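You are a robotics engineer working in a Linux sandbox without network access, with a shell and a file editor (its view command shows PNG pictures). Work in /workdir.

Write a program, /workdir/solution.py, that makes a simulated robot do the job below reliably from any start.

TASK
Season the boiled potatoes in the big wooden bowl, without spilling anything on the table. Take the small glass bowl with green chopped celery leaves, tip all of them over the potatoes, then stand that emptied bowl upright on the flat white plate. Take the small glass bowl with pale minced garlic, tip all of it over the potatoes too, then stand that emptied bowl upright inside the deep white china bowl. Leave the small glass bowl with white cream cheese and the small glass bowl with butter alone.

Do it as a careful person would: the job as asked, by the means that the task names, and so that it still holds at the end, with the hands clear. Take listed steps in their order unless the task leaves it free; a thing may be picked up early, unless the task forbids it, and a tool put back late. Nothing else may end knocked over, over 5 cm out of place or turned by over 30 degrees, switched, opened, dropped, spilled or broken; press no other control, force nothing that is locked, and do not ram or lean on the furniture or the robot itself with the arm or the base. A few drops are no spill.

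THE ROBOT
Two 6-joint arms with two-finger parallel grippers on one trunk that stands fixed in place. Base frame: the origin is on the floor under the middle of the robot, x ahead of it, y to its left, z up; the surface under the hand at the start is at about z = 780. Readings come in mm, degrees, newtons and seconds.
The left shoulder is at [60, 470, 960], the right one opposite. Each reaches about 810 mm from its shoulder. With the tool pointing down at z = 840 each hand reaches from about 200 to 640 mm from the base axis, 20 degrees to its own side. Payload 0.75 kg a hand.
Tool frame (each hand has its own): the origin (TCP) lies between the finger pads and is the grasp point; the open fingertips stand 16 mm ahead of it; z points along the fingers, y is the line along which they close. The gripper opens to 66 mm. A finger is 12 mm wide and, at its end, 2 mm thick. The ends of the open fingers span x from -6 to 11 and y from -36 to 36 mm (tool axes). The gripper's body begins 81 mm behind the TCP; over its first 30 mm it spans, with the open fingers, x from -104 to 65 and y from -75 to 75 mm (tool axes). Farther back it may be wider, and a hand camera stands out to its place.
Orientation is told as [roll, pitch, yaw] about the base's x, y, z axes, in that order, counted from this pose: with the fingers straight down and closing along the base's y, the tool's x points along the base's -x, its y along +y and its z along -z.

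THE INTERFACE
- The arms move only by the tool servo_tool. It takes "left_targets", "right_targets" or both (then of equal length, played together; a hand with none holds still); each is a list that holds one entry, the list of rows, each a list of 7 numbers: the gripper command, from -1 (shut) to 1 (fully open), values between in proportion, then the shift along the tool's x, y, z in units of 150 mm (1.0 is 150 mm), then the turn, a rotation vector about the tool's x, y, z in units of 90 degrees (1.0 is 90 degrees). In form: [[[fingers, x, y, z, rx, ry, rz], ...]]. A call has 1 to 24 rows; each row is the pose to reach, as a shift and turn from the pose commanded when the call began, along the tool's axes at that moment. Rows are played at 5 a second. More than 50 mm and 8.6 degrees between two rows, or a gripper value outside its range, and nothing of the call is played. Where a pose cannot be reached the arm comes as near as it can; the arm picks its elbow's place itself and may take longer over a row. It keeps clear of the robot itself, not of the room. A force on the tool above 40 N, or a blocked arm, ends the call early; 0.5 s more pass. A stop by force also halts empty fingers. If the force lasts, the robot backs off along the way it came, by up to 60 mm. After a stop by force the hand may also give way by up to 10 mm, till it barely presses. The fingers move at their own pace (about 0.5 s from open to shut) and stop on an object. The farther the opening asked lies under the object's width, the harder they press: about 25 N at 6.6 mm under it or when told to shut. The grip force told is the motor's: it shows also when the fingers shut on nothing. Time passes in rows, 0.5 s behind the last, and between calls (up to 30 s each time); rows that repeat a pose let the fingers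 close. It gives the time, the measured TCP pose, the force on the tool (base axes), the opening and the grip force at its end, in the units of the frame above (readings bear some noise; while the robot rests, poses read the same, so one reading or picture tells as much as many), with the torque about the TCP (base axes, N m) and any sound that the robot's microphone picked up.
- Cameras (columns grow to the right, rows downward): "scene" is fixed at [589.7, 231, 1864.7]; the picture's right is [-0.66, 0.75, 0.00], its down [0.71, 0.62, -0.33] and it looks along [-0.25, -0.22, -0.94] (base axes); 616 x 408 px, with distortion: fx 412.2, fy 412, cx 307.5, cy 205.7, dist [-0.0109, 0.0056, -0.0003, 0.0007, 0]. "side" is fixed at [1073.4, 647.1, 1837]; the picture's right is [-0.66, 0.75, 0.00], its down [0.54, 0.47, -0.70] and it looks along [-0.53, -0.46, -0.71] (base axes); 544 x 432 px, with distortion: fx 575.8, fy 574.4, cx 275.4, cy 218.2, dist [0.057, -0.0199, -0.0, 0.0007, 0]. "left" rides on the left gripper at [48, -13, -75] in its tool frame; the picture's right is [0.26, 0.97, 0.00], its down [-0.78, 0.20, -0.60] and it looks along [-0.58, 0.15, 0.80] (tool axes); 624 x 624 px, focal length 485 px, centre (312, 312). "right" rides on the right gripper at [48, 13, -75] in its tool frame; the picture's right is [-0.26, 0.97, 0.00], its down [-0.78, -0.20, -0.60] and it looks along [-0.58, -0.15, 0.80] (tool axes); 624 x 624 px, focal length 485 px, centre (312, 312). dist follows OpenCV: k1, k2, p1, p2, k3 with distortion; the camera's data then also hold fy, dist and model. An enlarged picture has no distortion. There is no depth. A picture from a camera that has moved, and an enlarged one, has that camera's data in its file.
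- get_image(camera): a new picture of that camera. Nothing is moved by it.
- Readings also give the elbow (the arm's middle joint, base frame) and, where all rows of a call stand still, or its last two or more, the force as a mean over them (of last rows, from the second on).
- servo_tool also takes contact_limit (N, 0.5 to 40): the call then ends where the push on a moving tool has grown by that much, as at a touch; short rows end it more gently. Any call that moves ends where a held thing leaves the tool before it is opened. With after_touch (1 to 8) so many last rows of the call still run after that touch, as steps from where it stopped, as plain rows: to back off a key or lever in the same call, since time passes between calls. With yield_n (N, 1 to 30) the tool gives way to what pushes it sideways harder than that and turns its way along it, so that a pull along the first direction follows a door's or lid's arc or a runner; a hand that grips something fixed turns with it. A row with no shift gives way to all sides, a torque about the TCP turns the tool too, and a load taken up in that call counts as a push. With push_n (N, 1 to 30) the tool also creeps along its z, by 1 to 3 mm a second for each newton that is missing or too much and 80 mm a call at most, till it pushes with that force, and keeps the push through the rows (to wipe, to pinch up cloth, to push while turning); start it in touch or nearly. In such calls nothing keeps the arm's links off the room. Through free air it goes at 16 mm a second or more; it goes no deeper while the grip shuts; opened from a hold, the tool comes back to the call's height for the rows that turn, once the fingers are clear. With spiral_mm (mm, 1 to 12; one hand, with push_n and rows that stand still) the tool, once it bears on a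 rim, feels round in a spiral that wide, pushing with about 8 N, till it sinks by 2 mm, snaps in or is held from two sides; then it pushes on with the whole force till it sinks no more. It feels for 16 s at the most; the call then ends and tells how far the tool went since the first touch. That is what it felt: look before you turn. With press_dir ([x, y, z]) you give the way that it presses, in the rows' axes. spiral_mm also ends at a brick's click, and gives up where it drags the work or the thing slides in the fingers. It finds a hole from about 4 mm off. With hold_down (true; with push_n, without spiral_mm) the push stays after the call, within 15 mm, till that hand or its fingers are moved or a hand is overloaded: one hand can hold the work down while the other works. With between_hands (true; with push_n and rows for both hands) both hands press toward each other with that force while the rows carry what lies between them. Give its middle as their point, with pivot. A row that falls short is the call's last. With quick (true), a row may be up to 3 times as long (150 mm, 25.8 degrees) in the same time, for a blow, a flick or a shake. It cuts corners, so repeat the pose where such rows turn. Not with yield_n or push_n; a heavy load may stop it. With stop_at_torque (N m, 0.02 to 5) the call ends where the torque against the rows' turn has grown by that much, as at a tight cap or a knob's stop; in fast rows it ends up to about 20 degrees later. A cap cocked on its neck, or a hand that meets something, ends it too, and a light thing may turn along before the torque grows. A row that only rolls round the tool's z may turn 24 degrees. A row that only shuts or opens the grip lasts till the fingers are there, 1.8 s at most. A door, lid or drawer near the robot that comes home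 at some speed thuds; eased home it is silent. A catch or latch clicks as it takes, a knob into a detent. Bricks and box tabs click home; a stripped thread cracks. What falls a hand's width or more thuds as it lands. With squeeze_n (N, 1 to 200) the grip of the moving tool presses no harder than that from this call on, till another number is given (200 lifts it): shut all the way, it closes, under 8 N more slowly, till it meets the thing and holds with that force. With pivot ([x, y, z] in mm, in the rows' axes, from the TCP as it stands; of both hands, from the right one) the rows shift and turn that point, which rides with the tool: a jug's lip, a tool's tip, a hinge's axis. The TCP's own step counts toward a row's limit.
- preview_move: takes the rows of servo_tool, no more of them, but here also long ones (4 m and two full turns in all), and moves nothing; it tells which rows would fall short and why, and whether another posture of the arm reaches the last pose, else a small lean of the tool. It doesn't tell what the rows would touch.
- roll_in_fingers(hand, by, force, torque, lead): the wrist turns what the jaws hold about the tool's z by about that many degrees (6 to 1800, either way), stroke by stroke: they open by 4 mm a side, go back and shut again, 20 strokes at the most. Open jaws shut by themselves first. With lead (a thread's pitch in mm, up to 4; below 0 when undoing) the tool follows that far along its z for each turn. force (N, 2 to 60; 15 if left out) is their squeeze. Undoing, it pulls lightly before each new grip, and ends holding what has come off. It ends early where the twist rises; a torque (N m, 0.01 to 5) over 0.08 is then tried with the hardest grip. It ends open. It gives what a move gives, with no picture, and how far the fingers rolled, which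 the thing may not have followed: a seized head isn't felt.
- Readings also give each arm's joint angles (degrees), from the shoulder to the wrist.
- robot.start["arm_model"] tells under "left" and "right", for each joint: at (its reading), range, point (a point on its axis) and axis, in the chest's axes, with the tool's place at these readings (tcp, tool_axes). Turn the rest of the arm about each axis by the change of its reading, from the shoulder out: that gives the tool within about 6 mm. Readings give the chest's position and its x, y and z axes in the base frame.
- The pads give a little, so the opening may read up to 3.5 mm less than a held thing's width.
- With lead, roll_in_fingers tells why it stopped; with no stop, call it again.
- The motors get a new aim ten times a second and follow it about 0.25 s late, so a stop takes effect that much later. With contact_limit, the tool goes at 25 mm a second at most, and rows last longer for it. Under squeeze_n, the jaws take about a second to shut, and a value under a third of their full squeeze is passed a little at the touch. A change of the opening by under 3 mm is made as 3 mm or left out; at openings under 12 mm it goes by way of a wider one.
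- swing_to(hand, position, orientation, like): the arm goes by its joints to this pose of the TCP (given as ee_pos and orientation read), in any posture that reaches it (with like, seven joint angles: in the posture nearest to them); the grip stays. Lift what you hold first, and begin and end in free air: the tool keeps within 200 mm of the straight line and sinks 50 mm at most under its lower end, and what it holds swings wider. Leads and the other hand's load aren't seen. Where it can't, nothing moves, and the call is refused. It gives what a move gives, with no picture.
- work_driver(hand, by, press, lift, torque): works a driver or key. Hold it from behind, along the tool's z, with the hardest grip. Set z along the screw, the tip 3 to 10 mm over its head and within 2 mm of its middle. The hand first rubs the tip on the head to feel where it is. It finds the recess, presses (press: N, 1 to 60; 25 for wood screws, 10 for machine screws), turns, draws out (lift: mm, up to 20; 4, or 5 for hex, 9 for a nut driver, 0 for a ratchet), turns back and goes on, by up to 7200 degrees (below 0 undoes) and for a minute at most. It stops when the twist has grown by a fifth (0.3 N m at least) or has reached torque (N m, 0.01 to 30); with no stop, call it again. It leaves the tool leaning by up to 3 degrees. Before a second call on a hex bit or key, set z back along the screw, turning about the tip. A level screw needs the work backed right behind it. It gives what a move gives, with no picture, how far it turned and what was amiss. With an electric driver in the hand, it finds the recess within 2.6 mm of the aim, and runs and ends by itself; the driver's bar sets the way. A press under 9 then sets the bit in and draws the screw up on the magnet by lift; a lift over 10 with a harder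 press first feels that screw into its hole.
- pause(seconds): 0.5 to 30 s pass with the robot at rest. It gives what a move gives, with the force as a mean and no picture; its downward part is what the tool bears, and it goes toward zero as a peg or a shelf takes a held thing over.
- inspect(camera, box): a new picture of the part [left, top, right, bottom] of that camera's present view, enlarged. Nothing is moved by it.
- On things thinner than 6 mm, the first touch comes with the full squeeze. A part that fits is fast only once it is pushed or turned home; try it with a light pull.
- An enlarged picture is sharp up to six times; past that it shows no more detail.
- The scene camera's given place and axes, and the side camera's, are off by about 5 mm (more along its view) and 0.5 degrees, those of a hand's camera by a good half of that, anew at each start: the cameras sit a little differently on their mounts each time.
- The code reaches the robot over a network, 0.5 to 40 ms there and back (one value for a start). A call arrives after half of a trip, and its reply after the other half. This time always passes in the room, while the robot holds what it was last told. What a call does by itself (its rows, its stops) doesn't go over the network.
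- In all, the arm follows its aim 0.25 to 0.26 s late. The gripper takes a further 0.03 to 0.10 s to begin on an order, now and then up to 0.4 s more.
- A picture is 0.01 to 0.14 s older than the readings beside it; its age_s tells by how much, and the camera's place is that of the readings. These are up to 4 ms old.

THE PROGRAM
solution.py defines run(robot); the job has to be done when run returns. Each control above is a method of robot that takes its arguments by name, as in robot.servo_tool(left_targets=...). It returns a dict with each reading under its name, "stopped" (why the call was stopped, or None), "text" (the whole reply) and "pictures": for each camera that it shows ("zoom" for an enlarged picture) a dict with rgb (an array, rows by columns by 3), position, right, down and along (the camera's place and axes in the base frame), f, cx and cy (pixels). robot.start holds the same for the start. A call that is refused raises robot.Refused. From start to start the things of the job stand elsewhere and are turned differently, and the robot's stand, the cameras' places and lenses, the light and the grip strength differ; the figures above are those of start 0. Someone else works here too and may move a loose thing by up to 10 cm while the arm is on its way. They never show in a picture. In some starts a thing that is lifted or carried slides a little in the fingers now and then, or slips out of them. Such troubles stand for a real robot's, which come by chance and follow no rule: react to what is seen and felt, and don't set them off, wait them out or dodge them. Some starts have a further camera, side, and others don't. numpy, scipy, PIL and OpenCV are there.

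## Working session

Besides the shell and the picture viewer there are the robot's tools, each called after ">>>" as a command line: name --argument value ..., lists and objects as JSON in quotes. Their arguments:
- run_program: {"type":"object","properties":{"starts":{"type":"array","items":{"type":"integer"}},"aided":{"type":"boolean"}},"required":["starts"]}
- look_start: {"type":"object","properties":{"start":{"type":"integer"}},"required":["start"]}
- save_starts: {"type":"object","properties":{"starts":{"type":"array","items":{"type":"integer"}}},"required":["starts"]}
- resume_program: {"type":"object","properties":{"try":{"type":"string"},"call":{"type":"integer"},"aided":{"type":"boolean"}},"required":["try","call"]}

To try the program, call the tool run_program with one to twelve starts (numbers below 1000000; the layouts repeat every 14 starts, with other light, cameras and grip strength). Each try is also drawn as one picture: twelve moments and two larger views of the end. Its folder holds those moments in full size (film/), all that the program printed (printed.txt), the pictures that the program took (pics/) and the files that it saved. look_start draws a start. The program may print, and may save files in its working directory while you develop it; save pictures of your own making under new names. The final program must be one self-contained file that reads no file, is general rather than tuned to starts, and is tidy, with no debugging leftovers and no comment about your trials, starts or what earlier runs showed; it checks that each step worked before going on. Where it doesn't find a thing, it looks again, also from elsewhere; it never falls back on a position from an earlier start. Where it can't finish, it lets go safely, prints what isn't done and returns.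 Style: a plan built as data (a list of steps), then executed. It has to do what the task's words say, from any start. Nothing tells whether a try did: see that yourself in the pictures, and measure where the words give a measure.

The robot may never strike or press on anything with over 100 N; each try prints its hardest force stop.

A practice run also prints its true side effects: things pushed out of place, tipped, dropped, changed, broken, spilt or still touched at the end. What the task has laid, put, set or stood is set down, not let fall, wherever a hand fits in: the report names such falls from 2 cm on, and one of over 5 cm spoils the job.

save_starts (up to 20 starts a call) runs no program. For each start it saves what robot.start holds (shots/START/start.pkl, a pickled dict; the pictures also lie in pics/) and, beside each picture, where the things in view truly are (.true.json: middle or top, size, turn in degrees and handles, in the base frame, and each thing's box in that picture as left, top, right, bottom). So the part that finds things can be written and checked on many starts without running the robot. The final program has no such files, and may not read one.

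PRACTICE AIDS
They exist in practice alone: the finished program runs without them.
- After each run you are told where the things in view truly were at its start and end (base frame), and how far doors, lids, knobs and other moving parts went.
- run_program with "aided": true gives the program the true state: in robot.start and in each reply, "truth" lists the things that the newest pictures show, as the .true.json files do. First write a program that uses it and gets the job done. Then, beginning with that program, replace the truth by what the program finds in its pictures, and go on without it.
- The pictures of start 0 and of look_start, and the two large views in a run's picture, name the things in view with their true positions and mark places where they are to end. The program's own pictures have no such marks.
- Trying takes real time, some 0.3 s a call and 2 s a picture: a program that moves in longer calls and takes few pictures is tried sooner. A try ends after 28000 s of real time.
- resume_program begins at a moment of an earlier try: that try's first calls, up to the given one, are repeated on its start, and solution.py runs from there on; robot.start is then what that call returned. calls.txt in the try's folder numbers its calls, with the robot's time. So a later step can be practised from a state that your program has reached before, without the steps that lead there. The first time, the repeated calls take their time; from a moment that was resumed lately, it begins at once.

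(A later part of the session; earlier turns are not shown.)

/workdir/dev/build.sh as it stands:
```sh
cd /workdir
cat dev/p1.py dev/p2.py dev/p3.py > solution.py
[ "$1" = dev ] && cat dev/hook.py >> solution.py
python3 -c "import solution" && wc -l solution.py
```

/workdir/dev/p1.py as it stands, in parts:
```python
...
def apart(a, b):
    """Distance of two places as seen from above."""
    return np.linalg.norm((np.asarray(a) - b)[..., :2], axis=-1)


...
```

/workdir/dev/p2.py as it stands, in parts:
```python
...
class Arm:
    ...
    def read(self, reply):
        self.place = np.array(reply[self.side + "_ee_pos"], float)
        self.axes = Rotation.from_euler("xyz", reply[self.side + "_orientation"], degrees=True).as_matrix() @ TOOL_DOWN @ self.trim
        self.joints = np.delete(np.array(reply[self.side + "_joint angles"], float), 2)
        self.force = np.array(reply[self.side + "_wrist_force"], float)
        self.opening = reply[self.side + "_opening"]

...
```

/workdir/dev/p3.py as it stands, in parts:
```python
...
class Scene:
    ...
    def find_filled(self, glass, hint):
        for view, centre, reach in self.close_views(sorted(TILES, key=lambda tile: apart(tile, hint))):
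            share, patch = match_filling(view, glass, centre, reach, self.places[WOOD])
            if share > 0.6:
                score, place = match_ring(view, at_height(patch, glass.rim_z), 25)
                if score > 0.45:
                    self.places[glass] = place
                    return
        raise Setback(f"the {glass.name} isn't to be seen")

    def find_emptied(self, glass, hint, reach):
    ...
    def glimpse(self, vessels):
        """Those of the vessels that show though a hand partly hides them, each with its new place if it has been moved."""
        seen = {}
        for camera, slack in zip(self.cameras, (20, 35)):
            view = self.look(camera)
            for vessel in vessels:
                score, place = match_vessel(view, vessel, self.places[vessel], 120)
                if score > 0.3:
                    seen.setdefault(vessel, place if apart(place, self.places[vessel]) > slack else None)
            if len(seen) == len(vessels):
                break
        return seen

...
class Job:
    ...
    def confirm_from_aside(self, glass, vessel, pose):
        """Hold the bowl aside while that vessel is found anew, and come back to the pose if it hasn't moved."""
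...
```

```bash
cd /workdir && cat dev/p1.py
```

```text
"""Season the potatoes from two small glass bowls, and stand each emptied bowl where it belongs.

A glass bowl is wider than the jaws, so it is pinched by its wall and emptied by rolling the wrist.
The fixed cameras tell roughly where things are; the hand's camera guides the last centimetres.
Lengths are in mm, angles in degrees, places in the base frame.
"""
from dataclasses import dataclass
from itertools import product

import cv2
import numpy as np
from scipy.optimize import least_squares
from scipy.signal import fftconvolve
from scipy.spatial import Delaunay
from scipy.spatial.transform import Rotation


# ---------------------------------------------------------------- the things and the plan

TABLE = 780.0


@dataclass(frozen=True)
class Vessel:
    """A round vessel, known by the size of its rim and by what shows inside it.
    Its flat floor lies that high over the table, and leaves that much room round a glass bowl's foot."""
    name: str
    radius: float
    height: float
    inside: str
    floor: float = 0.0
    room: float = 0.0

    @property
    def rim_z(self):
        return TABLE + self.height

    @property
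    def tight(self):
        """Whether a hand that holds a glass bowl barely fits in."""
        return self.room < 15

    @property
    def leafy(self):
        """Whether what it holds is thin enough to get between a finger and its wall."""
        return self.inside == "green"


CELERY = Vessel("celery bowl", 43.5, 41.0, "green")
GARLIC = Vessel("garlic bowl", 43.5, 41.0, "pale grains")
WOOD = Vessel("wooden bowl", 147.0, 84.0, "brown")
PLATE = Vessel("white plate", 99.0, 19.0, "white", floor=6.0, room=35.0)
CHINA = Vessel("china bowl", 74.0, 67.0, "white", floor=8.0, room=7.0)
JUG = Vessel("milk jug", 42.0, 41.0, "milk")
GLASS_RADIUS, GLASS_HEIGHT = CELERY.radius, CELERY.height
GLASS_FOOT = 25.0       # radius of a glass bowl's foot
GLASS_FLARE = 17.0      # lean of its wall
FILL_Z = TABLE + 20.0   # level of what it holds


@dataclass(frozen=True)
class Step:
    action: str
    glass: Vessel
    target: Vessel
    words: str


PLAN = [
    Step("take", CELERY, PLATE, "take the celery bowl"),
    Step("tip", CELERY, WOOD, "tip the celery over the potatoes"),
    Step("stand", CELERY, PLATE, "stand the celery bowl on the plate"),
    Step("take", GARLIC, CHINA, "take the garlic bowl"),
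    Step("tip", GARLIC, WOOD, "tip the garlic over the potatoes"),
    Step("stand", GARLIC, CHINA, "stand the garlic bowl in the china bowl"),
    Step("check", CELERY, PLATE, "see that the celery bowl is still on the plate"),
    Step("check", GARLIC, CHINA, "see that the garlic bowl is still in the china bowl"),
]


class Setback(Exception):
    """A step did not work out, and may be tried again."""


# ---------------------------------------------------------------- geometry

UP = np.array([0.0, 0.0, 1.0])
FLAT = np.array([1.0, 1.0, 0.0])
TOOL_DOWN = np.diag([-1.0, 1.0, -1.0])


def unit(v):
    return np.asarray(v, float) / np.linalg.norm(v)


def turn(vector):
    return Rotation.from_rotvec(np.asarray(vector, float), degrees=True).as_matrix()


def turn_vector(matrix):
    return Rotation.from_matrix(matrix).as_rotvec(degrees=True)


def heading(angle):
    return np.array([np.cos(np.radians(angle)), np.sin(np.radians(angle)), 0.0])


def bearing(v):
    return np.degrees(np.arctan2(v[1], v[0]))


def angle_between(a, b):
    return np.degrees(np.arccos(np.clip(unit(a) @ unit(b), -1, 1)))


def apart(a, b):
    """Distance of two places as seen from above."""
    return np.linalg.norm((np.asarray(a) - b)[..., :2], axis=-1)


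def at_height(place, z):
    return np.array([place[0], place[1], z])


def spokes(normal, count):
    first = unit(np.cross([0.0, 1.0, 0.0] if abs(normal[1]) < 0.9 else [1.0, 0.0, 0.0], normal))
    angles = np.linspace(0, 2 * np.pi, count, endpoint=False)
    return np.outer(np.cos(angles), first) + np.outer(np.sin(angles), np.cross(normal, first))


def subdivide(start, poses, stride, twist):
    """Poses (place, axes) that lead from start through the given ones in small steps."""
    steps = []
    for (p0, r0), (p1, r1) in zip([start] + poses, poses):
        w = turn_vector(r0.T @ r1)
        n = max(1, int(np.ceil(max(np.linalg.norm(p1 - p0) / stride, np.linalg.norm(w) / twist))))
        steps += [(p0 + (p1 - p0) * k / n, r0 @ turn(w * k / n)) for k in range(1, n + 1)]
    return steps


# ---------------------------------------------------------------- reading pictures

# Corners of a finger, in tool axes from the middle of its pad.
FINGER = np.array([[x, y, z] for xs, back, z in (((-4.0, 7.0), 2.5, 18.0), ((-17.0, 15.0), 26.0, -30.0), ((-24.0, 24.0), 36.0, -60.0))
                   for x in xs for y in (-2.0, back)])


class View:
    """A picture and the camera that took it; shift corrects the camera's place, in its own axes."""

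    def __init__(self, picture, shift=(0.0, 0.0, 0.0), white=None):
        self.rgb = np.asarray(picture["rgb"], np.float32)
        self.axes = np.array([picture["right"], picture["down"], picture["along"]], float)
        self.place = np.asarray(picture["position"], float) + np.asarray(shift) @ self.axes
        self.focal = np.array([picture["f"], picture.get("fy", picture["f"])], float)
        self.centre = np.array([picture["cx"], picture["cy"]], float)
        self.dist = np.asarray(picture.get("dist", np.zeros(5)), float)
        self.size = np.array(self.rgb.shape[1::-1])
        self.white = self.colour_cast() if white is None else white
        self.masked = np.zeros(self.rgb.shape[:2], np.uint8)

    def colour_cast(self):
        pixels = self.rgb.reshape(-1, 3)[::3] + 1
        top = pixels.max(1)
        greys = pixels[(pixels.min(1) > 0.72 * top) & (top > 50) & (top < 250)]
        if len(greys) < 100:
            return np.ones(3, np.float32)
        greys = greys[greys.mean(1) >= np.median(greys.mean(1))]
        return np.median(greys / greys.mean(1, keepdims=True), 0)

    def project(self, points):
        seen = (np.asarray(points, float) - self.place) @ self.axes.T
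        depth = np.maximum(seen[..., 2], 1e-3)
        x, y = np.clip(seen[..., 0] / depth, -3, 3), np.clip(seen[..., 1] / depth, -3, 3)
        k1, k2, p1, p2, k3 = self.dist
        r2 = np.minimum(x * x + y * y, 1.5)
        gain = 1 + r2 * (k1 + r2 * (k2 + r2 * k3))
        u = x * gain + 2 * p1 * x * y + p2 * (r2 + 2 * x * x)
        v = y * gain + 2 * p2 * x * y + p1 * (r2 + 2 * y * y)
        return np.stack([u, v], -1) * self.focal + self.centre - 0.5

    def pixel_size(self, place):
        return np.linalg.norm(place - self.place) / self.focal[0]

    def mask(self, outline):
        cv2.fillPoly(self.masked, [np.rint(outline).astype(np.int32)], 1)

    def mask_fingers(self, place, axes, gap):
        """Hide the part of a hand's picture that the fingers take up."""
        for side in (1, -1):
            corners = place + ((FINGER + [0.0, gap / 2, 0.0]) * [1, side, 1]) @ axes.T
            self.mask(cv2.convexHull(self.project(corners).astype(np.float32))[:, 0])

    def sample(self, points, blur=0.0):
        """The colours at a grid of places, and which of these places are in view."""
        uv = self.project(points).astype(np.float32)
        image = cv2.GaussianBlur(self.rgb, (0, 0), blur) if blur > 0.3 else self.rgb
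        colours = cv2.remap(image, uv[..., 0], uv[..., 1], cv2.INTER_LINEAR, borderMode=cv2.BORDER_REPLICATE)
        free = cv2.remap(self.masked, uv[..., 0], uv[..., 1], cv2.INTER_NEAREST) == 0
        return colours, free & ((uv >= 1) & (uv <= self.size - 2)).all(-1)

    def plan(self, centre, half, step):
        """A level square about centre, as seen from straight above: places, colours, in view."""
        ticks = np.arange(-half, half + step / 2, step)
        grid = centre + np.stack(np.meshgrid(ticks, ticks, 0.0), -1)[:, :, 0]
        return (grid, *self.sample(grid, 0.4 * step / self.pixel_size(centre)))


def colour_mask(kind, image, white):
    """Where a plan shows that kind of stuff; pale grains show at a step of 1 mm."""
    image = (image + 4) / white
    level = np.log(image.mean(-1))
    tint = np.log(cv2.GaussianBlur(image, (0, 0), 1.5))
    yellow, red = (tint[..., 0] + tint[..., 1]) / 2 - tint[..., 2], tint[..., 0] - tint[..., 1]
    grain = cv2.GaussianBlur(np.abs(level - cv2.GaussianBlur(level, (0, 0), 1.6)), (0, 0), 1.5)
    return {
        "green": (yellow > 0.35) & (red < 0.03),
        "pale grains": (yellow > 0.06) & (yellow < 0.28) & (np.abs(red) < 0.08) & (grain > 0.03) & (level > np.log(70)),
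        "brown": (yellow > 0.35) & (red > 0.25),
        "white": (np.abs(yellow) < 0.2) & (np.abs(red) < 0.12) & (level > np.log(55)),
        "milk": (np.abs(yellow) < 0.12) & (grain < 0.015) & (level > np.log(130)),
        "purple": (yellow < -0.12) & (red > 0.06) & (level > np.log(45)),
    }[kind]


def share_within(mask, outer, inner=0.0):
    """For each pixel, the share of the mask in a ring about it."""
    ticks = np.arange(-int(outer), int(outer) + 1)
    distance = np.hypot(*np.meshgrid(ticks, ticks))
    kernel = ((distance <= outer) & (distance >= inner)).astype(float)
    return fftconvolve(mask.astype(float), kernel / kernel.sum(), mode="same")


def edge_field(image, valid, floor=0.08):
    """Edges as complex numbers: twice their direction, and a strength that levels off at 1."""
    level = np.sqrt(cv2.GaussianBlur(image, (0, 0), 0.8) + 10)
    slope = (cv2.Sobel(level, cv2.CV_32F, 1, 0) + 1j * cv2.Sobel(level, cv2.CV_32F, 0, 1)) / 8
    field = (slope ** 2).mean(-1) / ((np.abs(slope) ** 2).mean(-1) + floor ** 2)
    return field * cv2.erode(valid.astype(np.uint8), np.ones((5, 5), np.uint8))


def ring_scores(field, radius, width):
    """For each pixel, the share of a circle about it along which edges run."""
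    reach = int(radius + 3 * width + 1)
    ticks = np.arange(-reach, reach + 1)
    offset = ticks[None, :] + 1j * ticks[:, None]
    weight = np.exp(-0.5 * ((np.abs(offset) - radius) / width) ** 2)
    kernel = weight * np.exp(-2j * np.angle(offset)) / weight.sum()
    return fftconvolve(field, kernel.astype(np.complex64), mode="same").real


def peak(scores, grid):
    at = np.unravel_index(scores.argmax(), scores.shape)
    return float(scores[at]), grid[at]


def match_vessel(view, vessel, guess, reach, step=2.0, least=1.0):
    """Score and middle of the best rim of a large vessel within reach of guess.
    A rim is judged by the part that is in view, as long as that is the least share of it."""
    grid, image, valid = view.plan(guess, reach + vessel.radius + 10, step)
    radius = vessel.radius / step
    scores = ring_scores(edge_field(image, valid), radius, 0.9)
    scores /= np.maximum(share_within(valid, radius + 1, radius - 1), least)
    band = (0.95 * radius, 0.7 * radius)
    inside = share_within(colour_mask(vessel.inside, image, view.white) & valid, *band)
    inside /= np.maximum(share_within(valid, *band), least / 2)
    return peak(scores * np.clip(inside / 0.4, 0, 1) * (apart(grid, guess) <= reach), grid)


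def match_filling(view, glass, guess, reach, wood):
    """Share and middle of the patch outside the wooden bowl that looks most like that bowl's filling."""
    grid, image, valid = view.plan(at_height(guess, FILL_Z), reach + 25, 1.0)
    share = share_within(colour_mask(glass.inside, image, view.white) & valid, 22)
    return peak(share * (apart(grid, guess) <= reach) * (apart(grid, wood) > WOOD.radius), grid)


def match_ring(view, guess, reach):
    """Score and middle of the best ring of a glass bowl's size, in a picture from afar."""
    grid, image, valid = view.plan(guess, reach + GLASS_RADIUS + 8, 1.0)
    scores = ring_scores(edge_field(image, valid), GLASS_RADIUS - 1, 1.0)
    return peak(scores * (apart(grid, guess) <= reach), grid)


def match_glass(view, guess, reach, spread):
    """Score and middle of a level glass rim in a close picture; its apparent size gives its distance."""
    step = 0.6
    grid, image, valid = view.plan(guess, reach + GLASS_RADIUS * (1 + spread) + 8, step)
    field = edge_field(image, valid)
    near = np.linalg.norm(grid - guess, axis=-1) <= reach
    radii = np.arange(1 - spread, 1 + spread + 0.06, 0.018) * GLASS_RADIUS
    rings = [ring_scores(field, r / step - 1.2, 1.3) for r in radii]
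    best = (0.0, guess)
    for radius, ring, beyond in zip(radii, rings, rings[3:]):
        score, centre = peak((ring - 0.6 * np.maximum(beyond, 0)) * near, grid)
        if score > best[0]:
            best = (score, view.place + (centre - view.place) * GLASS_RADIUS / radius)
    return best


def shows_leftovers(view, glass, rim):
    """Whether a glass bowl that stands on something white holds a spot that is yellower or greener than its ground."""
    grid, image, valid = view.plan(rim - GLASS_HEIGHT / 2 * UP, 1.6 * GLASS_RADIUS, 0.5)
    outline = view.project(np.concatenate([rim + (GLASS_RADIUS - 5) * spokes(UP, 40),
                                           rim - GLASS_HEIGHT * UP + GLASS_FOOT * spokes(UP, 40)]))
    inside = valid & (Delaunay(outline).find_simplex(view.project(grid)) >= 0)
    image = cv2.GaussianBlur(image, (0, 0), 1.5)
    tint, unclipped = np.log(image + 4), image.max(-1) < 250
    red, green, blue = np.moveaxis(tint - np.median(tint[inside & unclipped], 0), -1, 0) * unclipped
    yellow = np.clip(64 + 250 * (green - blue - np.maximum(red - green, 0)), 0, 255).astype(np.uint8)
    spots = cv2.erode((yellow / 250 - cv2.medianBlur(yellow, 41) / 250), cv2.getStructuringElement(cv2.MORPH_ELLIPSE, (7, 7)))
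    return spots[inside].max() > (0.2 if glass.leafy else 0.034)


def match_held_rim(view, arc, way):
    """Score of a held glass bowl's rim, and how far along that way from the given arc it shows.
    From so close by, the rim is a broad band of parallel edges with none on its inner side."""
    shifts = np.arange(-34, 34, 0.25)
    band = np.repeat([-0.7, 1.0, 0.0], [32, 52, 32]) / 52
    scores = []
    for slant in (-2, 0, 2, 4):
        strip, _ = view.sample(arc + (shifts[:, None] + np.linspace(-slant, slant, len(arc)))[..., None] * way)
        level = np.log(cv2.GaussianBlur(strip.mean(-1), (0, 0), sigmaX=4.0, sigmaY=1.0) + 12)
        across, along = (np.abs(np.gradient(level, axis=axis)) for axis in (0, 1))
        scores.append(np.convolve(np.clip((across - 4 * along) / 0.03, 0, 1).mean(1), band, "same"))
    return peak(np.max(scores, 0), shifts)


def trace_rim(view, centre, normal, window):
    """Points of the outermost clear edge near a glass rim, on up to 120 spokes."""
    rays = spokes(normal, 600)
    pixel = view.pixel_size(centre)
    radii = GLASS_RADIUS + np.arange(-window - 2 * pixel, window + 2 * pixel, pixel / 2)
    strip, valid = view.sample(centre + radii[:, None, None] * rays)
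    level = cv2.GaussianBlur(np.sqrt(strip + 10), (0, 0), sigmaX=2.0, sigmaY=1.4)
    across, along = (np.sqrt((np.gradient(level, axis=axis) ** 2).mean(-1)) for axis in (0, 1))
    along *= (pixel / 2) / (2 * np.pi * GLASS_RADIUS / len(rays))
    points = []
    for k in range(0, len(rays), 5):
        g = across[:, k]
        edges = [i for i in range(3, len(g) - 3)
                 if g[i - 1] <= g[i] > g[i + 1] and g[i] > max(0.03, 0.35 * g.max(), 2 * along[i, k])]
        if edges and valid[:, k].all():
            points.append(centre + radii[edges[-1]] * rays[k])
    return np.array(points).reshape(-1, 3)


def fit_glass(view, centre, slack):
    """Refine the rim of a standing glass bowl: the share of it that was traced, its middle and its axis.
    Its height (mm) and tilt (degrees) stay about within slack."""
    def circle(x):
        return centre + x[:3], turn([x[3], x[4], 0.0]) @ UP

    def misses(x, rays):
        middle, normal = circle(x)
        hits = view.place + rays * (((middle - view.place) @ normal) / (rays @ normal))[:, None]
        return np.linalg.norm(hits - middle, axis=1) - GLASS_RADIUS

    def residuals(x, rays, scale):
        miss = misses(x, rays) / scale
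        return np.concatenate([np.sign(miss) * np.sqrt(np.log1p(miss ** 2)), x / [30.0, 30.0, slack, slack, slack]])

    x = np.zeros(5)
    for window in (3.0, 2.0, 1.2):
        rays = trace_rim(view, *circle(x), window) - view.place
        if len(rays) < 12:
            return (0.0, *circle(x))
        x = least_squares(residuals, x, args=(rays, 0.2 * window)).x
    return (np.sum(np.abs(misses(x, rays)) < 0.42) / 120, *circle(x))


# Edges of one open finger in tool axes: its tip, its two flanks and its recess. The other finger mirrors them.
FINGER_EDGES = np.array([[[-2.9, 33.0, 16.0], [6.7, 33.0, 16.0]],
                         [[-3.3, 32.9, 15.2], [-20.8, 37.8, -34.0]],
                         [[6.7, 34.6, 16.0], [11.7, 48.9, -11.6]],
                         [[0.4, 35.1, -2.5], [6.2, 37.6, -29.6]],
                         [[0.3, 34.8, -2.0], [-11.6, 38.3, -34.1]]])


def match_fingers(view, field, place, axes):
    """Score and shift of a hand's camera on its mount, from where an edge field shows the open fingers."""
    edges = np.concatenate([FINGER_EDGES, FINGER_EDGES * [1, -1, 1]])
    t = np.linspace(0.06, 0.94, 16)[:, None]
    seen = (place + (edges[:, None, 0] * (1 - t) + edges[:, None, 1] * t) @ axes.T - view.place) @ view.axes.T

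    def pixels(shifts):
        d = seen - shifts[..., None, None, :]
        return d[..., :2] / d[..., 2:] * view.focal + view.centre - 0.5

    runs = np.diff(pixels(np.zeros(3))[:, [0, -1]], axis=1)[:, 0]
    aligned = [(-field * np.exp(-2j * np.arctan2(run[1], run[0]))).real for run in runs]
    score, shift = 0.0, np.zeros(3)
    for blur, ticks in ((2.5, np.linspace(-9, 9, 27)), (1.0, np.linspace(-1.0, 1.0, 13))):
        shifts = shift + np.stack(np.meshgrid(ticks, ticks, 1.7 * ticks), -1).reshape(-1, 3)
        uv = np.clip(np.rint(pixels(shifts)).astype(int), 0, view.size - 1)
        scores = [cv2.GaussianBlur(m, (0, 0), blur)[uv[:, k, :, 1], uv[:, k, :, 0]].mean(-1) for k, m in enumerate(aligned)]
        score, shift = peak(np.mean(scores, 0), shifts)
    return score, shift
```

```bash
cd /workdir && cat dev/p2.py; cat dev/hook.py; cat dev/aim2.py; cat dev/fault4.py
```

```text
# ---------------------------------------------------------------- the arms

JAW_SPAN = 66.0
MOST_ROWS, MOST_TURN = 24, 8.5  # in a call, and between two rows
PARKED = np.array([-30.0, 5.0, 75.0, 0.0, 100.0, 60.0])
SAG = 30.0        # how far a rising hand stays under its command
STIFFNESS = 1.2   # N for each mm that a hand is kept from its command
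SQUEEZE = 16.0    # N; a harder one would jerk a bowl that sags in the fingers, and toss its filling
TOUCH = 1.0       # N; so light a squeeze lets the fingers glide along a glass wall


class Linkage:
    """Kinematics of one arm: turntable, shoulder, elbow and a spherical wrist."""

    def __init__(self, model, chest, sense):
        points = np.array(model["point"]) + chest
        self.sense = sense
        self.shoulder = points[1]
        self.upper = np.linalg.norm(points[3] - points[1])
        self.fore = np.linalg.norm(points[5] - points[3])
        self.hand = np.linalg.norm(np.array(model["tcp"]) + chest - points[5])
        lean = bearing((points[3] - points[1]) @ np.stack([UP, heading(sense * model["at"][0])], 1))
        self.crank = lean - model["at"][1]
        self.limits = np.delete(np.array(model["range"]), 2, 0)

    @staticmethod
    def forearm_axes(azimuth, rise):
        ahead = heading(azimuth) * np.cos(np.radians(rise)) + UP * np.sin(np.radians(rise))
        left = heading(azimuth + 90)
        return np.stack([np.cross(left, ahead), left, ahead], 1)

    def pose(self, q):
        azimuth, lean = self.sense * q[0], np.radians(q[1] + self.crank)
        elbow = self.shoulder + self.upper * (heading(azimuth) * np.sin(lean) + UP * np.cos(lean))
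        forearm = self.forearm_axes(azimuth, 90 - q[1] - q[2])
        wrist = Rotation.from_euler("ZYZ", [self.sense * q[3], q[4], self.sense * q[5]], degrees=True)
        axes = forearm @ wrist.as_matrix()
        return elbow + self.fore * forearm[:, 2] + self.hand * axes[:, 2], axes

    def wrist(self, place, axes):
        """The wrist's place relative to the shoulder."""
        return place - self.hand * axes[:, 2] - self.shoulder

    def joints(self, place, axes):
        """Joint angles with the elbow up and the wrist bent forward; None beyond reach."""
        wrist = self.wrist(place, axes)
        out, span = np.hypot(*wrist[:2]), np.linalg.norm(wrist)
        if not 60 < span < self.upper + self.fore - 2:
            return None
        lean = np.arctan2(out, wrist[2]) - np.arccos((self.upper ** 2 + span ** 2 - self.fore ** 2) / (2 * self.upper * span))
        rise = np.degrees(np.arctan2(wrist[2] - self.upper * np.cos(lean), out - self.upper * np.sin(lean)))
        m = self.forearm_axes(bearing(wrist), rise).T @ axes
        shoulder = np.degrees(lean) - self.crank
        return np.array([self.sense * bearing(wrist), shoulder, 90 - shoulder - rise, self.sense * bearing(m[:, 2]),
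                         angle_between(m[:, 2], UP), self.sense * bearing([-m[2, 0], m[2, 1]])])

    def margin(self, poses):
        """Degrees that a run of close poses keeps from limits and singular postures; below 0 it fails."""
        q = [self.joints(*pose) for pose in poses]
        if any(row is None for row in q):
            return -1.0
        q = np.array(q)
        if np.abs(np.diff(q, axis=0)).max(initial=0) > 45:
            return -1.0
        return min((q - self.limits[:, 0]).min() - 6, (self.limits[:, 1] - q).min() - 6, q[:, 4].min() - 12, q[:, 2].min() - 12)


class Arm:
    """One arm with its hand and camera. It keeps both the pose it read last and the pose it was told."""

    def __init__(self, robot, side):
        self.robot, self.side = robot, side
        self.sense = 1 if side == "right" else -1
        self.linkage = Linkage(robot.start["arm_model"][side], np.array(robot.start["chest position"]), self.sense)
        self.trim = np.eye(3)  # turn from the hand's axes as they are read to its true ones
        self.read(robot.start)
        self.told = self.pose
        self.gap = JAW_SPAN
        self.mount_shift, self.edge_fields = np.zeros(3), []
        self.rise = 0.0  # how much higher things are for this arm than they truly are

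    def read(self, reply):
        self.place = np.array(reply[self.side + "_ee_pos"], float)
        self.axes = Rotation.from_euler("xyz", reply[self.side + "_orientation"], degrees=True).as_matrix() @ TOOL_DOWN @ self.trim
        self.joints = np.delete(np.array(reply[self.side + "_joint angles"], float), 2)
        self.force = np.array(reply[self.side + "_wrist_force"], float)
        self.opening = reply[self.side + "_opening"]

    @property
    def pose(self):
        return self.place, self.axes

    def play(self, poses, **options):
        """Play the poses, one a row. A new call begins where the rows' rotation vectors would lie too far apart."""
        while poses:
            place, axes = self.told
            rows = np.array([[2 * self.gap / JAW_SPAN - 1, *(self.trim @ axes.T @ (p - place) / 150),
                              *(self.trim @ turn_vector(axes.T @ r) / 90)] for p, r in poses[:MOST_ROWS]])
            leaps = 90 * np.linalg.norm(np.diff(rows[:, 4:], axis=0), axis=1) > MOST_TURN
            count = 1 + int(np.append(leaps, True).argmax())
            reply = self.robot.servo_tool(**{self.side + "_targets": [rows[:count].tolist()]}, **options)
            self.read(reply)
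            if reply["stopped"]:
                self.told = self.pose
                raise Setback(f"the {self.side} arm was stopped: {reply['stopped']}")
            self.told, poses = poses[count - 1], poses[count:]

    def follow(self, poses, stride=25.0, twist=7.0):
        self.play(subdivide(self.told, poses, stride, twist))

    def shift(self, offset, stride=25.0):
        self.follow([(self.told[0] + offset, self.told[1])], stride)

    def steer(self, place, axes, stride=12.0):
        """Bring the pose as read to this one, allowing for how far the arm now trails its command."""
        self.follow([(self.told[0] + place - self.place, axes @ self.axes.T @ self.told[1])], stride)

    def swing(self, joints):
        """Go by the joints to a posture, in an arch over the table."""
        shares = np.linspace(0, 1, int(np.abs(joints - self.joints).max() / 2) + 2)[1:]
        arch = np.array([0, -min(10.0, np.abs(joints - self.joints).max() / 6), 0, 0, 0, 0])
        fine = [self.linkage.pose(self.joints + s * (joints - self.joints) + np.sin(np.pi * s) * arch) for s in shares]
        fine = [(place, axes @ self.trim) for place, axes in fine]
        poses = [self.told]
        for pose, following in zip(fine, fine[1:] + [None]):
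            if following is None or len(subdivide(poses[-1], [following], 40.0, 8.0)) > 1:
                poses.append(pose)
        self.follow(poses[1:], 40.0, 8.0)

    def swing_to(self, place, axes):
        joints = self.linkage.joints(place, axes @ self.trim.T)
        if joints is None:
            raise Setback(f"the {self.side} arm can't reach there")
        self.swing(joints)

    def park(self):
        """Swing aside, out of the fixed cameras' view of the table."""
        if np.abs(self.joints - PARKED).max() > 12:
            self.gap = JAW_SPAN
            self.swing(PARKED)

    def resistance(self):
        """Grows, in mm of spring, as something keeps the hand from sinking."""
        return (self.place[2] - self.told[0][2] + self.force[2] / STIFFNESS) / 2

    def set_jaws(self, gap):
        self.gap = gap
        self.play([self.told] * 4, squeeze_n=200.0)

    def shut_jaws(self, squeeze):
        self.gap = 0.0
        self.play([self.told] * 7, squeeze_n=squeeze)

    def calibrate(self, picture):
        """Learn how the camera sits on its mount from all pictures of the open fingers; their backgrounds cancel out."""
        view = View(picture)
        self.edge_fields.append(edge_field(view.rgb, view.masked == 0, 0.1))
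        score, shift = match_fingers(view, np.mean(self.edge_fields, 0), *self.pose)
        if score > 0.3:
            self.mount_shift = shift

    def level(self, seen_up):
        """Correct the hand's axes by a thing that stands upright but looks tilted; gives the correcting turn."""
        correction = turn(np.degrees(np.cross(seen_up, UP)))
        change = self.axes.T @ correction @ self.axes
        self.trim, self.axes, self.told = self.trim @ change, self.axes @ change, (self.told[0], self.told[1] @ change)
        return correction

    def look(self):
        picture = dict(self.robot.get_image(camera=self.side)["pictures"][self.side])
        correction = self.axes @ self.trim @ self.axes.T
        picture["position"] = self.place + correction @ (picture["position"] - self.place)
        picture.update({axis: correction @ picture[axis] for axis in ("right", "down", "along")})
        if self.opening > JAW_SPAN - 1:
            self.calibrate(picture)
        return View(picture, self.mount_shift)

    def look_past_fingers(self):
        view = self.look()
        view.mask_fingers(*self.pose, self.opening)
        return view


# ---------------------------------------------------------------- planning the poses

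# Corner points of the hand behind the fingers, in tool axes: finger roots, rail, both camera housings, wrist.
HAND_BODY = np.array([[x, y * sense, z] for sense in (1, -1) for x, y, z in (
    (-20, 40, -65), (35, 40, -65), (-22, 75, -81), (25, 75, -81), (-22, 75, -111), (25, 75, -111), (-22, 38, -81),
    (65, 25, -75), (65, 25, -111), (-63, 22, -105), (-104, 22, -93), (-113, 22, -116), (-85, 22, -135),
    (-35, 35, -150), (35, 35, -150), (-35, 35, -200), (35, 35, -200))], float)
# Points on the backs of the fingers, as they stand when they come and go.
FINGER_BACKS = np.array([[x, y * sense, z] for sense in (1, -1) for x in (-12, 12) for y, z in ((34, -28), (39, -58))], float)
STAND_FRONT, STAND_TOP = 175.0, 840.0  # the shelf that bears the arms
PAD = np.array([2.0, 0.0, 0.0])        # middle of the finger pads, in tool axes
GRIP_DEPTH = 10.0                      # of the grasp point under the rim
HOVER, NEAR = 105.0, 45.0              # heights over the grasp from which the hand looks
LIP = 25.0                             # of a glass bowl's lowest point over the wooden bowl's rim
FULL_TILT = 140.0                      # at which everything slides down a glass bowl's wall


def clearance(points, obstacles):
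    """Least distance of points from the table, the stand and upright cylinders (x, y, radius, top)."""
    room = min(points[:, 2].min() - TABLE,
               np.hypot(np.maximum(points[:, 0] - STAND_FRONT, 0), np.maximum(points[:, 2] - STAND_TOP, 0)).min())
    for x, y, radius, top in obstacles:
        beside, above = apart(points, np.array([x, y, 0.0])) - radius, points[:, 2] - top
        outside = np.hypot(np.maximum(beside, 0), np.maximum(above, 0))
        room = min(room, np.where(outside > 0, outside, np.maximum(beside, above)).min())
    return room


def hand_clearance(place, axes, obstacles):
    return clearance(place + np.concatenate([HAND_BODY, FINGER_BACKS]) @ axes.T, obstacles)


def carry_height(start, end, obstacles):
    """Height of a glass rim at which the bowl clears what stands along its way."""
    way = np.linspace(start, end, 30)
    tops = [top for x, y, radius, top in obstacles if apart(way, np.array([x, y, 0.0])).min() < radius + GLASS_RADIUS + 25]
    return max(tops + [TABLE + 60]) + GLASS_HEIGHT + 30


class Grip:
    """A pinch of a glass bowl's wall, that deep under the rim. The fingers point straight down the wall,
    so that the pads lie flat on it and the squeeze can't twist the bowl."""

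    def __init__(self, sense, depth=GRIP_DEPTH, flare=GLASS_FLARE):
        self.sense, self.depth = sense, depth
        self.level = turn([sense * flare, 0.0, 0.0]) @ turn(180 * UP) @ TOOL_DOWN  # tool axes for a level bowl at azimuth 0
        pinched = (GLASS_RADIUS - 2.5) * heading(-90 * sense) + depth * self.level[:, 2]
        self.centre, self.axis = PAD - pinched @ self.level, UP @ self.level  # of the rim, in tool axes

    def as_slid(self, view, place, axes):
        """This grip, or one of another depth where a hand's picture shows that the bowl has slid."""
        arc = (GLASS_RADIUS - 2) * np.array([heading(-self.sense * angle) for angle in np.arange(64, 26, -0.35)])
        arc = self.rim(place, axes) + arc @ self.level @ axes.T + self.depth * axes[:, 2]
        score, depth = match_held_rim(view, arc, -axes[:, 2])
        return Grip(self.sense, depth) if score > 0.22 and abs(depth - self.depth) > 3 else self

    def upright(self, rim, azimuth):
        """The hand's pose for an upright bowl at rim, with the camera's side toward azimuth."""
        return self.holding(rim, turn(UP * azimuth) @ self.level)

    def holding(self, rim, axes):
        return rim - axes @ self.centre, axes

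    def landing(self, rim, azimuth, tight):
        """The pose for setting the bowl down at rim; where it is tight, the hand leans in over the bowl."""
        place, axes = self.upright(rim, azimuth)
        if not tight:
            return place, axes
        inward = unit(FLAT * (rim - place))
        lean = turn(5 * np.cross(UP, inward))
        edge = rim - GLASS_HEIGHT * UP + GLASS_FOOT * inward
        return edge + lean @ (place - edge) + 4 * inward, lean @ axes

    def overlooking(self, rim, azimuth):
        """The pose from which the camera sees a standing bowl between the open fingers."""
        axes = turn(UP * azimuth) @ self.level
        return rim - axes @ [-27.0, -6.0 * self.sense, HOVER + 5], axes

    def rim(self, place, axes):
        return place + axes @ self.centre

    def azimuth(self, axes):
        return bearing((axes @ self.level.T)[:, 0])


def choose_azimuth(arm, grip, rim, obstacles, start=None):
    """The best azimuth for an upright bowl at rim, with the fingers about on its near side; None if there is none."""
    toward = bearing(rim - arm.linkage.shoulder)
    best = (-np.inf, None)
    for swerve in range(-160, -15, 5):
        azimuth = toward + arm.sense * swerve
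        low, high = grip.upright(rim, azimuth), grip.overlooking(rim, azimuth)
        way = subdivide(start, [high], 30.0, 8.0) if start else [high]
        margin = arm.linkage.margin(way + subdivide(high, [low], 30.0, 8.0))
        room = hand_clearance(*low, obstacles)
        if margin >= 0 and room >= -5:
            best = max(best, (min(room, 22) + min(margin, 15) - 0.1 * abs(swerve + 80), azimuth))
    return best[1]


def pour_poses(arm, grip, aim, azimuth, spin, roll, obstacles):
    """Poses that turn the bowl over with its lip above aim, and how far the stream falls short of aim.
    The fingers come to point toward azimuth, and the bowl spins under them, so that nothing runs past them.
    At last the upturned bowl rolls about its axis, so that what has caught on its lip comes off."""
    course = [(tilt, spin * (1 - np.exp(-tilt / 38))) for tilt in FULL_TILT * np.linspace(0, 1, 25) ** 1.3]
    course += [(FULL_TILT, course[-1][1] + rolled) for rolled in np.linspace(0, roll, 9)[1:]]
    poses, shortfall = [], 0.0
    for tilt, spun in course:
        axes = turn(heading(azimuth - 90) * tilt) @ turn(UP * (azimuth - arm.sense * (90 + spun))) @ grip.level
        axis = axes @ grip.axis
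        slope = np.hypot(*axis[:2])
        hang = max(GLASS_RADIUS * slope, GLASS_HEIGHT * axis[2] + (GLASS_FOOT + 6) * slope)
        rim = aim + UP * (LIP + hang + SAG * max(axis[2], 0)) - FLAT * axis * (10 + GLASS_RADIUS * axis[2])
        place = rim - axes @ grip.centre
        for _ in range(3):
            place = place + UP * max(0.0, 25 - hand_clearance(place, axes, obstacles))
        wrist = arm.linkage.wrist(place, axes)
        reach = np.sqrt(max((arm.linkage.upper + arm.linkage.fore - 45) ** 2 - wrist[2] ** 2, 0))
        short = max(0.0, np.hypot(*wrist[:2]) - reach)
        poses.append((place - short * unit(FLAT * wrist), axes))
        shortfall = max(shortfall, short - 1.5 * max(0.0, 65 - tilt))
    return poses, shortfall


def choose_pour(arm, grip, aim, obstacles, start):
    """The best run of poses from an upright bowl to one turned over above aim; None if there is none."""
    toward = bearing(aim - arm.linkage.shoulder)
    best = (-np.inf, None)
    for swerve, spin, roll in product((20, 28, 36, 44), (175, 150, 125), (55, -55, 25)):
        poses, shortfall = pour_poses(arm, grip, aim, toward + arm.sense * swerve, spin, roll, obstacles)
        margin = arm.linkage.margin(subdivide(start, poses[:1], 30.0, 8.0) + poses)
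        height = np.mean([place[2] for place, _ in poses])
        merit = min(margin, 10) - 0.3 * shortfall - 0.2 * height + 0.1 * spin + 0.5 * abs(roll)
        if margin >= 0 and shortfall < 80 and merit > best[0]:
            best = (merit, poses)
    return best[1]



# ================= development logging (not part of the final program)
import pickle as _pk, time as _tm, traceback as _tb
np.set_printoptions(suppress=True, linewidth=220, precision=1)
_L=[]; _S={'n':0,'pic':None}
def _log(*a): _L.append(' '.join(str(x) for x in a))
def _fmt(r):
    if isinstance(r,tuple): return ' '.join(_fmt(x) for x in r)
    if isinstance(r,(float,np.floating)): return '%.2f'%r
    if isinstance(r,np.ndarray) and r.shape==(3,) and abs(np.linalg.norm(r)-1)<1e-3: return 'ax'+str((np.degrees(np.arcsin(r))[:2]).round(1))
    return str(r)
def _wrap(name,show=lambda a:''):
    f=globals()[name]
    def g(*a,**k):
        r=f(*a,**k); _log('   ',name,show(a),_fmt(r)); return r
    globals()[name]=g
_wrap('match_vessel',lambda a:a[1].name+' guess '+str(a[2])); _wrap('match_filling',lambda a:a[1].name); _wrap('match_ring'); _wrap('match_glass',lambda a:'guess '+str(a[1])); _wrap('fit_glass'); _wrap('match_fingers'); _wrap('choose_azimuth'); _wrap('shows_leftovers'); _wrap('match_held_rim')
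_play=Arm.play
def _play2(self,poses,**k):
    try: _play(self,poses,**k)
    finally: _log('  #%d %s n%d'%(_S['n'],self.side[0],len(poses)),self.place,'lag',self.place-self.told[0],turn_vector(self.axes@self.told[1].T),'F',self.force,'gap %.1f'%self.opening,'q',self.joints.round(),'res %.1f'%self.resistance(),'t %.0f'%_S.get('t',0))
Arm.play=_play2
for _n in ('take','tip','stand','check','recover','clear_hands','put_back','confirm_from_aside'):
    def _mk(n):
        f=getattr(Job,n)
        def g(self,*a):
            _log('==',n,(getattr(a[0],"words",None) or a[0].name) if a else '')
            try: return f(self,*a)
            except Exception as e: _log('!!',repr(e)); raise
        setattr(Job,n,g)
    _mk(_n)
_slid=Grip.as_slid
def _slid2(self,*a):
    r=_slid(self,*a); _log('    grip %.1f -> %.1f'%(self.depth,r.depth)); return r
_land=Grip.landing
def _land2(self,*a):
    r=_land(self,*a); _log('    landing %.1f'%r[0][2]); return r
Grip.landing=_land2
Grip.as_slid=_slid2
class _Proxy:
    def __init__(s,r): s._r=r; s.start=r.start; s.Refused=r.Refused; s.D=[]; s.last=r.start
    def __getattr__(s,n):
        f=getattr(s._r,n)
        def g(**k):
            _S['n']+=1; r=f(**k)
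            if 'clock' in r: _S['t']=r['clock']; s.last=r
            if r.get('stopped') or 'ound' in r.get('text','') or 'thud' in r.get('text',''): _log('  TEXT',r.get('stopped'),[l for l in r['text'].split('\n') if 'ound' in l or 'thud' in l or 'stop' in l])
            if n in('get_image','inspect'):
                T=[(t['name'].split()[-2][:5] if t['name']!='side plate' else 'plate',t['centre'],t['tilt']) for t in r.get('truth') or [] if t['name'] in('small glass bowl','wooden bowl','side plate','serving dish')]
                _log('  #%d PIC'%_S['n'],n,k['camera'],' '.join('%s%s/%s'%(a,[int(v) for v in b],c) for a,b,c in T).replace(', ',','))
                p=next(iter(r['pictures'].values()))
                s.D.append((_S['n'],k['camera'],{a:b for a,b in p.items() if a!='rgb'},cv2.imencode('.png',np.asarray(p['rgb']))[1],{a:b for a,b in s.last.items() if a not in('pictures','text','truth')},r.get('truth')))
            return r
        return g
_run=run
def run(robot):
    p=_Proxy(robot)
    try: _run(p)
    except Exception: _log(_tb.format_exc()); print(_tb.format_exc()[-600:])
    open('log.txt','w').write('\n'.join(_L)+'\n'); _pk.dump(p.D,open('pics.pkl','wb'))
import re,glob,numpy as np
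np.set_printoptions(suppress=True,precision=1,linewidth=200)
R=[]
for f in sorted(glob.glob('runs/*/log.txt')):
    n=int(f.split('/')[1][:3])
    if n<66: continue
    T=open(f).read()
    for sec in T.split('\n==')[1:]:
        if not sec.startswith(' stand stand the garlic'): continue
        L=sec.split('\n'); g=h=None; ch=None; last=None; sc=None
        for i,l in enumerate(L):
            m=re.search(r'match_vessel china bowl guess \[(.*?)\] ([-\d.]+) \[(.*?)\]',l)
            if m and g is None: g,h=[np.array(m[k].split(),float)[:2] for k in(1,3)]; sc=float(m[2])
            if 'PIC' in l and 'left' in l:
                m=re.search(r'servi\[(.*?)\]',l); G=re.findall(r'glass\[(.*?)\]/(\d+)',l)
                if m and G:
                    c=np.array(m[1].split(','),float)[:2]; p=np.array(G[-1][0].split(','),float)
                    if ch is None: ch=c
                    if p[1]>100 and 822<p[2]<890: last=p[:2]
                    if p[1]>100 and p[2]<815: end=(p,int(G[-1][1]),c); break
        else: continue
        if g is None or sc<0.45: continue
        R.append((f[5:17],sc,g-ch,h-ch,None if last is None else last-h,end[0][:2]-ch,end[0][:2]-end[2],end[1]))
for r in R:
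    if r[4] is not None: print(r[0],r[1],'g',r[2],'h',r[3],'d',r[4],'miss',r[3]+r[4],'end',r[6],r[7])
g,h,e=[np.array([r[k] for r in R]) for k in(2,3,5)]
print(len(R),'g',g.mean(0),g.std(0),'h',h.mean(0),h.std(0),'end-ch0',e.mean(0),e.std(0))
for w in (0,0.25,0.5,0.75,1):
    m=e+w*(g-h); print(w,m.mean(0),m.std(0),np.percentile(np.linalg.norm(m-m.mean(0),axis=1),[50,90,100]))

_init=Job.__init__
def _init2(self,robot):
    robot.start['pictures']={k:v for k,v in (robot.start.get('pictures') or {}).items() if k in('scene','side')} or {'scene':None}
    robot.start['pictures'].setdefault('scene',None)
    _init(self,robot); s=self.scene; s.cameras=['scene','side']
    s.places.update({WOOD:np.array([579.,45,864]),PLATE:np.array([445.,-195,799]),CHINA:np.array([434.,312,847]),GARLIC:np.array([587.5,349.5,821]),CELERY:np.array([450.,-206,827])})
    b=self.bowls[CELERY]; b.emptied=b.stood=True; b.tippings=b.takings=1; b.arm=self.arms[0]
    a=self.arms[1]; a.mount_shift=np.array([-3.6,4,-1.2])
    if open('/workdir/tmp/variants').read().split()[0]=='blind': s.alarms=3
    if not attempt(robot,self.pinch,a,57.7,np.array([587.2,358.1,821.7]),False,False): attempt(robot,self.recover)
Job.__init__=_init2
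```

```bash
cd /workdir && ls runs | tail -30 && grep -h "!!" runs/119*/log.txt runs/120*/log.txt | sort | uniq -c; cat dev/fault2.py; cat tmp/variants
```

```text
113_start158
113_start159
114_start160
114_start161
114_start162
114_start163
114_start164
114_start165
114_start166
114_start167
114_start168
114_start169
114_start170
114_start171
115_start165
116_start109
116_start149
116_start152
116_start155
116_start158
116_start161
116_start165
116_start54
117_start165
118_start165
119_start165
120_start150
120_start157
120_start161
120_start162
      1 !! Setback("the fingers didn't get the glass bowl's wall")
      2 !! Setback('injected stop')
      1 !! Setback('something is left in the celery bowl')
      1 !! Setback('something is left in the garlic bowl')
      1 !! Setback('the garlic bowl stands off the middle of the china bowl')
      3 !! Setback('the white plate has been moved')

_F2={}
_run4=run
def run(robot):
    V=open('/workdir/tmp/variants').read().split(); open('/workdir/tmp/variants','w').write(' '.join(V[1:])); print('FAULT',V[0])
    _F2.clear(); _F2.update({k:int(n) for k,n in (f.split(':') for f in V[0].split('+'))}); _run4(robot)
_wd=Job.withdraw
def _wd2(arm):
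    if _F2.get('stop'+arm.side[0]):
        _F2['stop'+arm.side[0]]-=1; arm.set_jaws(SLIM_GAP); arm.told=arm.pose; raise Setback('injected stop')
    _wd(arm)
Job.withdraw=staticmethod(_wd2)
_sl=shows_leftovers
def shows_leftovers(view,glass,rim):
    k='left'+glass.name[0]
    if _F2.get(k): _F2[k]-=1; return True
    return _sl(view,glass,rim)
_sd=Job.set_down
def _sd2(self,glass,rim,azimuth,tight=False):
    if _F2.get('off') and not tight: _F2['off']-=1; rim=rim+[24,-48,3]
    return _sd(self,glass,rim,azimuth,tight)
Job.set_down=_sd2
```

```bash
cd /workdir && cp dev/p3.py dev/p3_120.py && python3 - <<'E'
s=open('dev/p3.py').read()
a="""                    seen.setdefault(vessel, place if apart(place, self.places[vessel]) > slack else None)
"""
b="""                    moved = apart(place, self.places[vessel]) > slack + 0.6 * vessel.room
                    seen.setdefault(vessel, place if moved else None)
"""
assert a in s; s=s.replace(a,b)
a="""        if score > 0.45:
            goal = seen
        else:
            self.confirm_from_aside(glass, target, lookout)
"""
b="""        if score <= 0.45:
            self.confirm_from_aside(glass, target, lookout)
        else:  # both kinds of camera err about alike, so their mean is best, unless the vessel has been moved
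            goal = (goal + seen) / 2 if apart(goal, seen) < 28 else seen
"""
assert a in s; s=s.replace(a,b)
open('dev/p3.py','w').write(s)
E
sh dev/build.sh dev
```

```text
1243 solution.py
```

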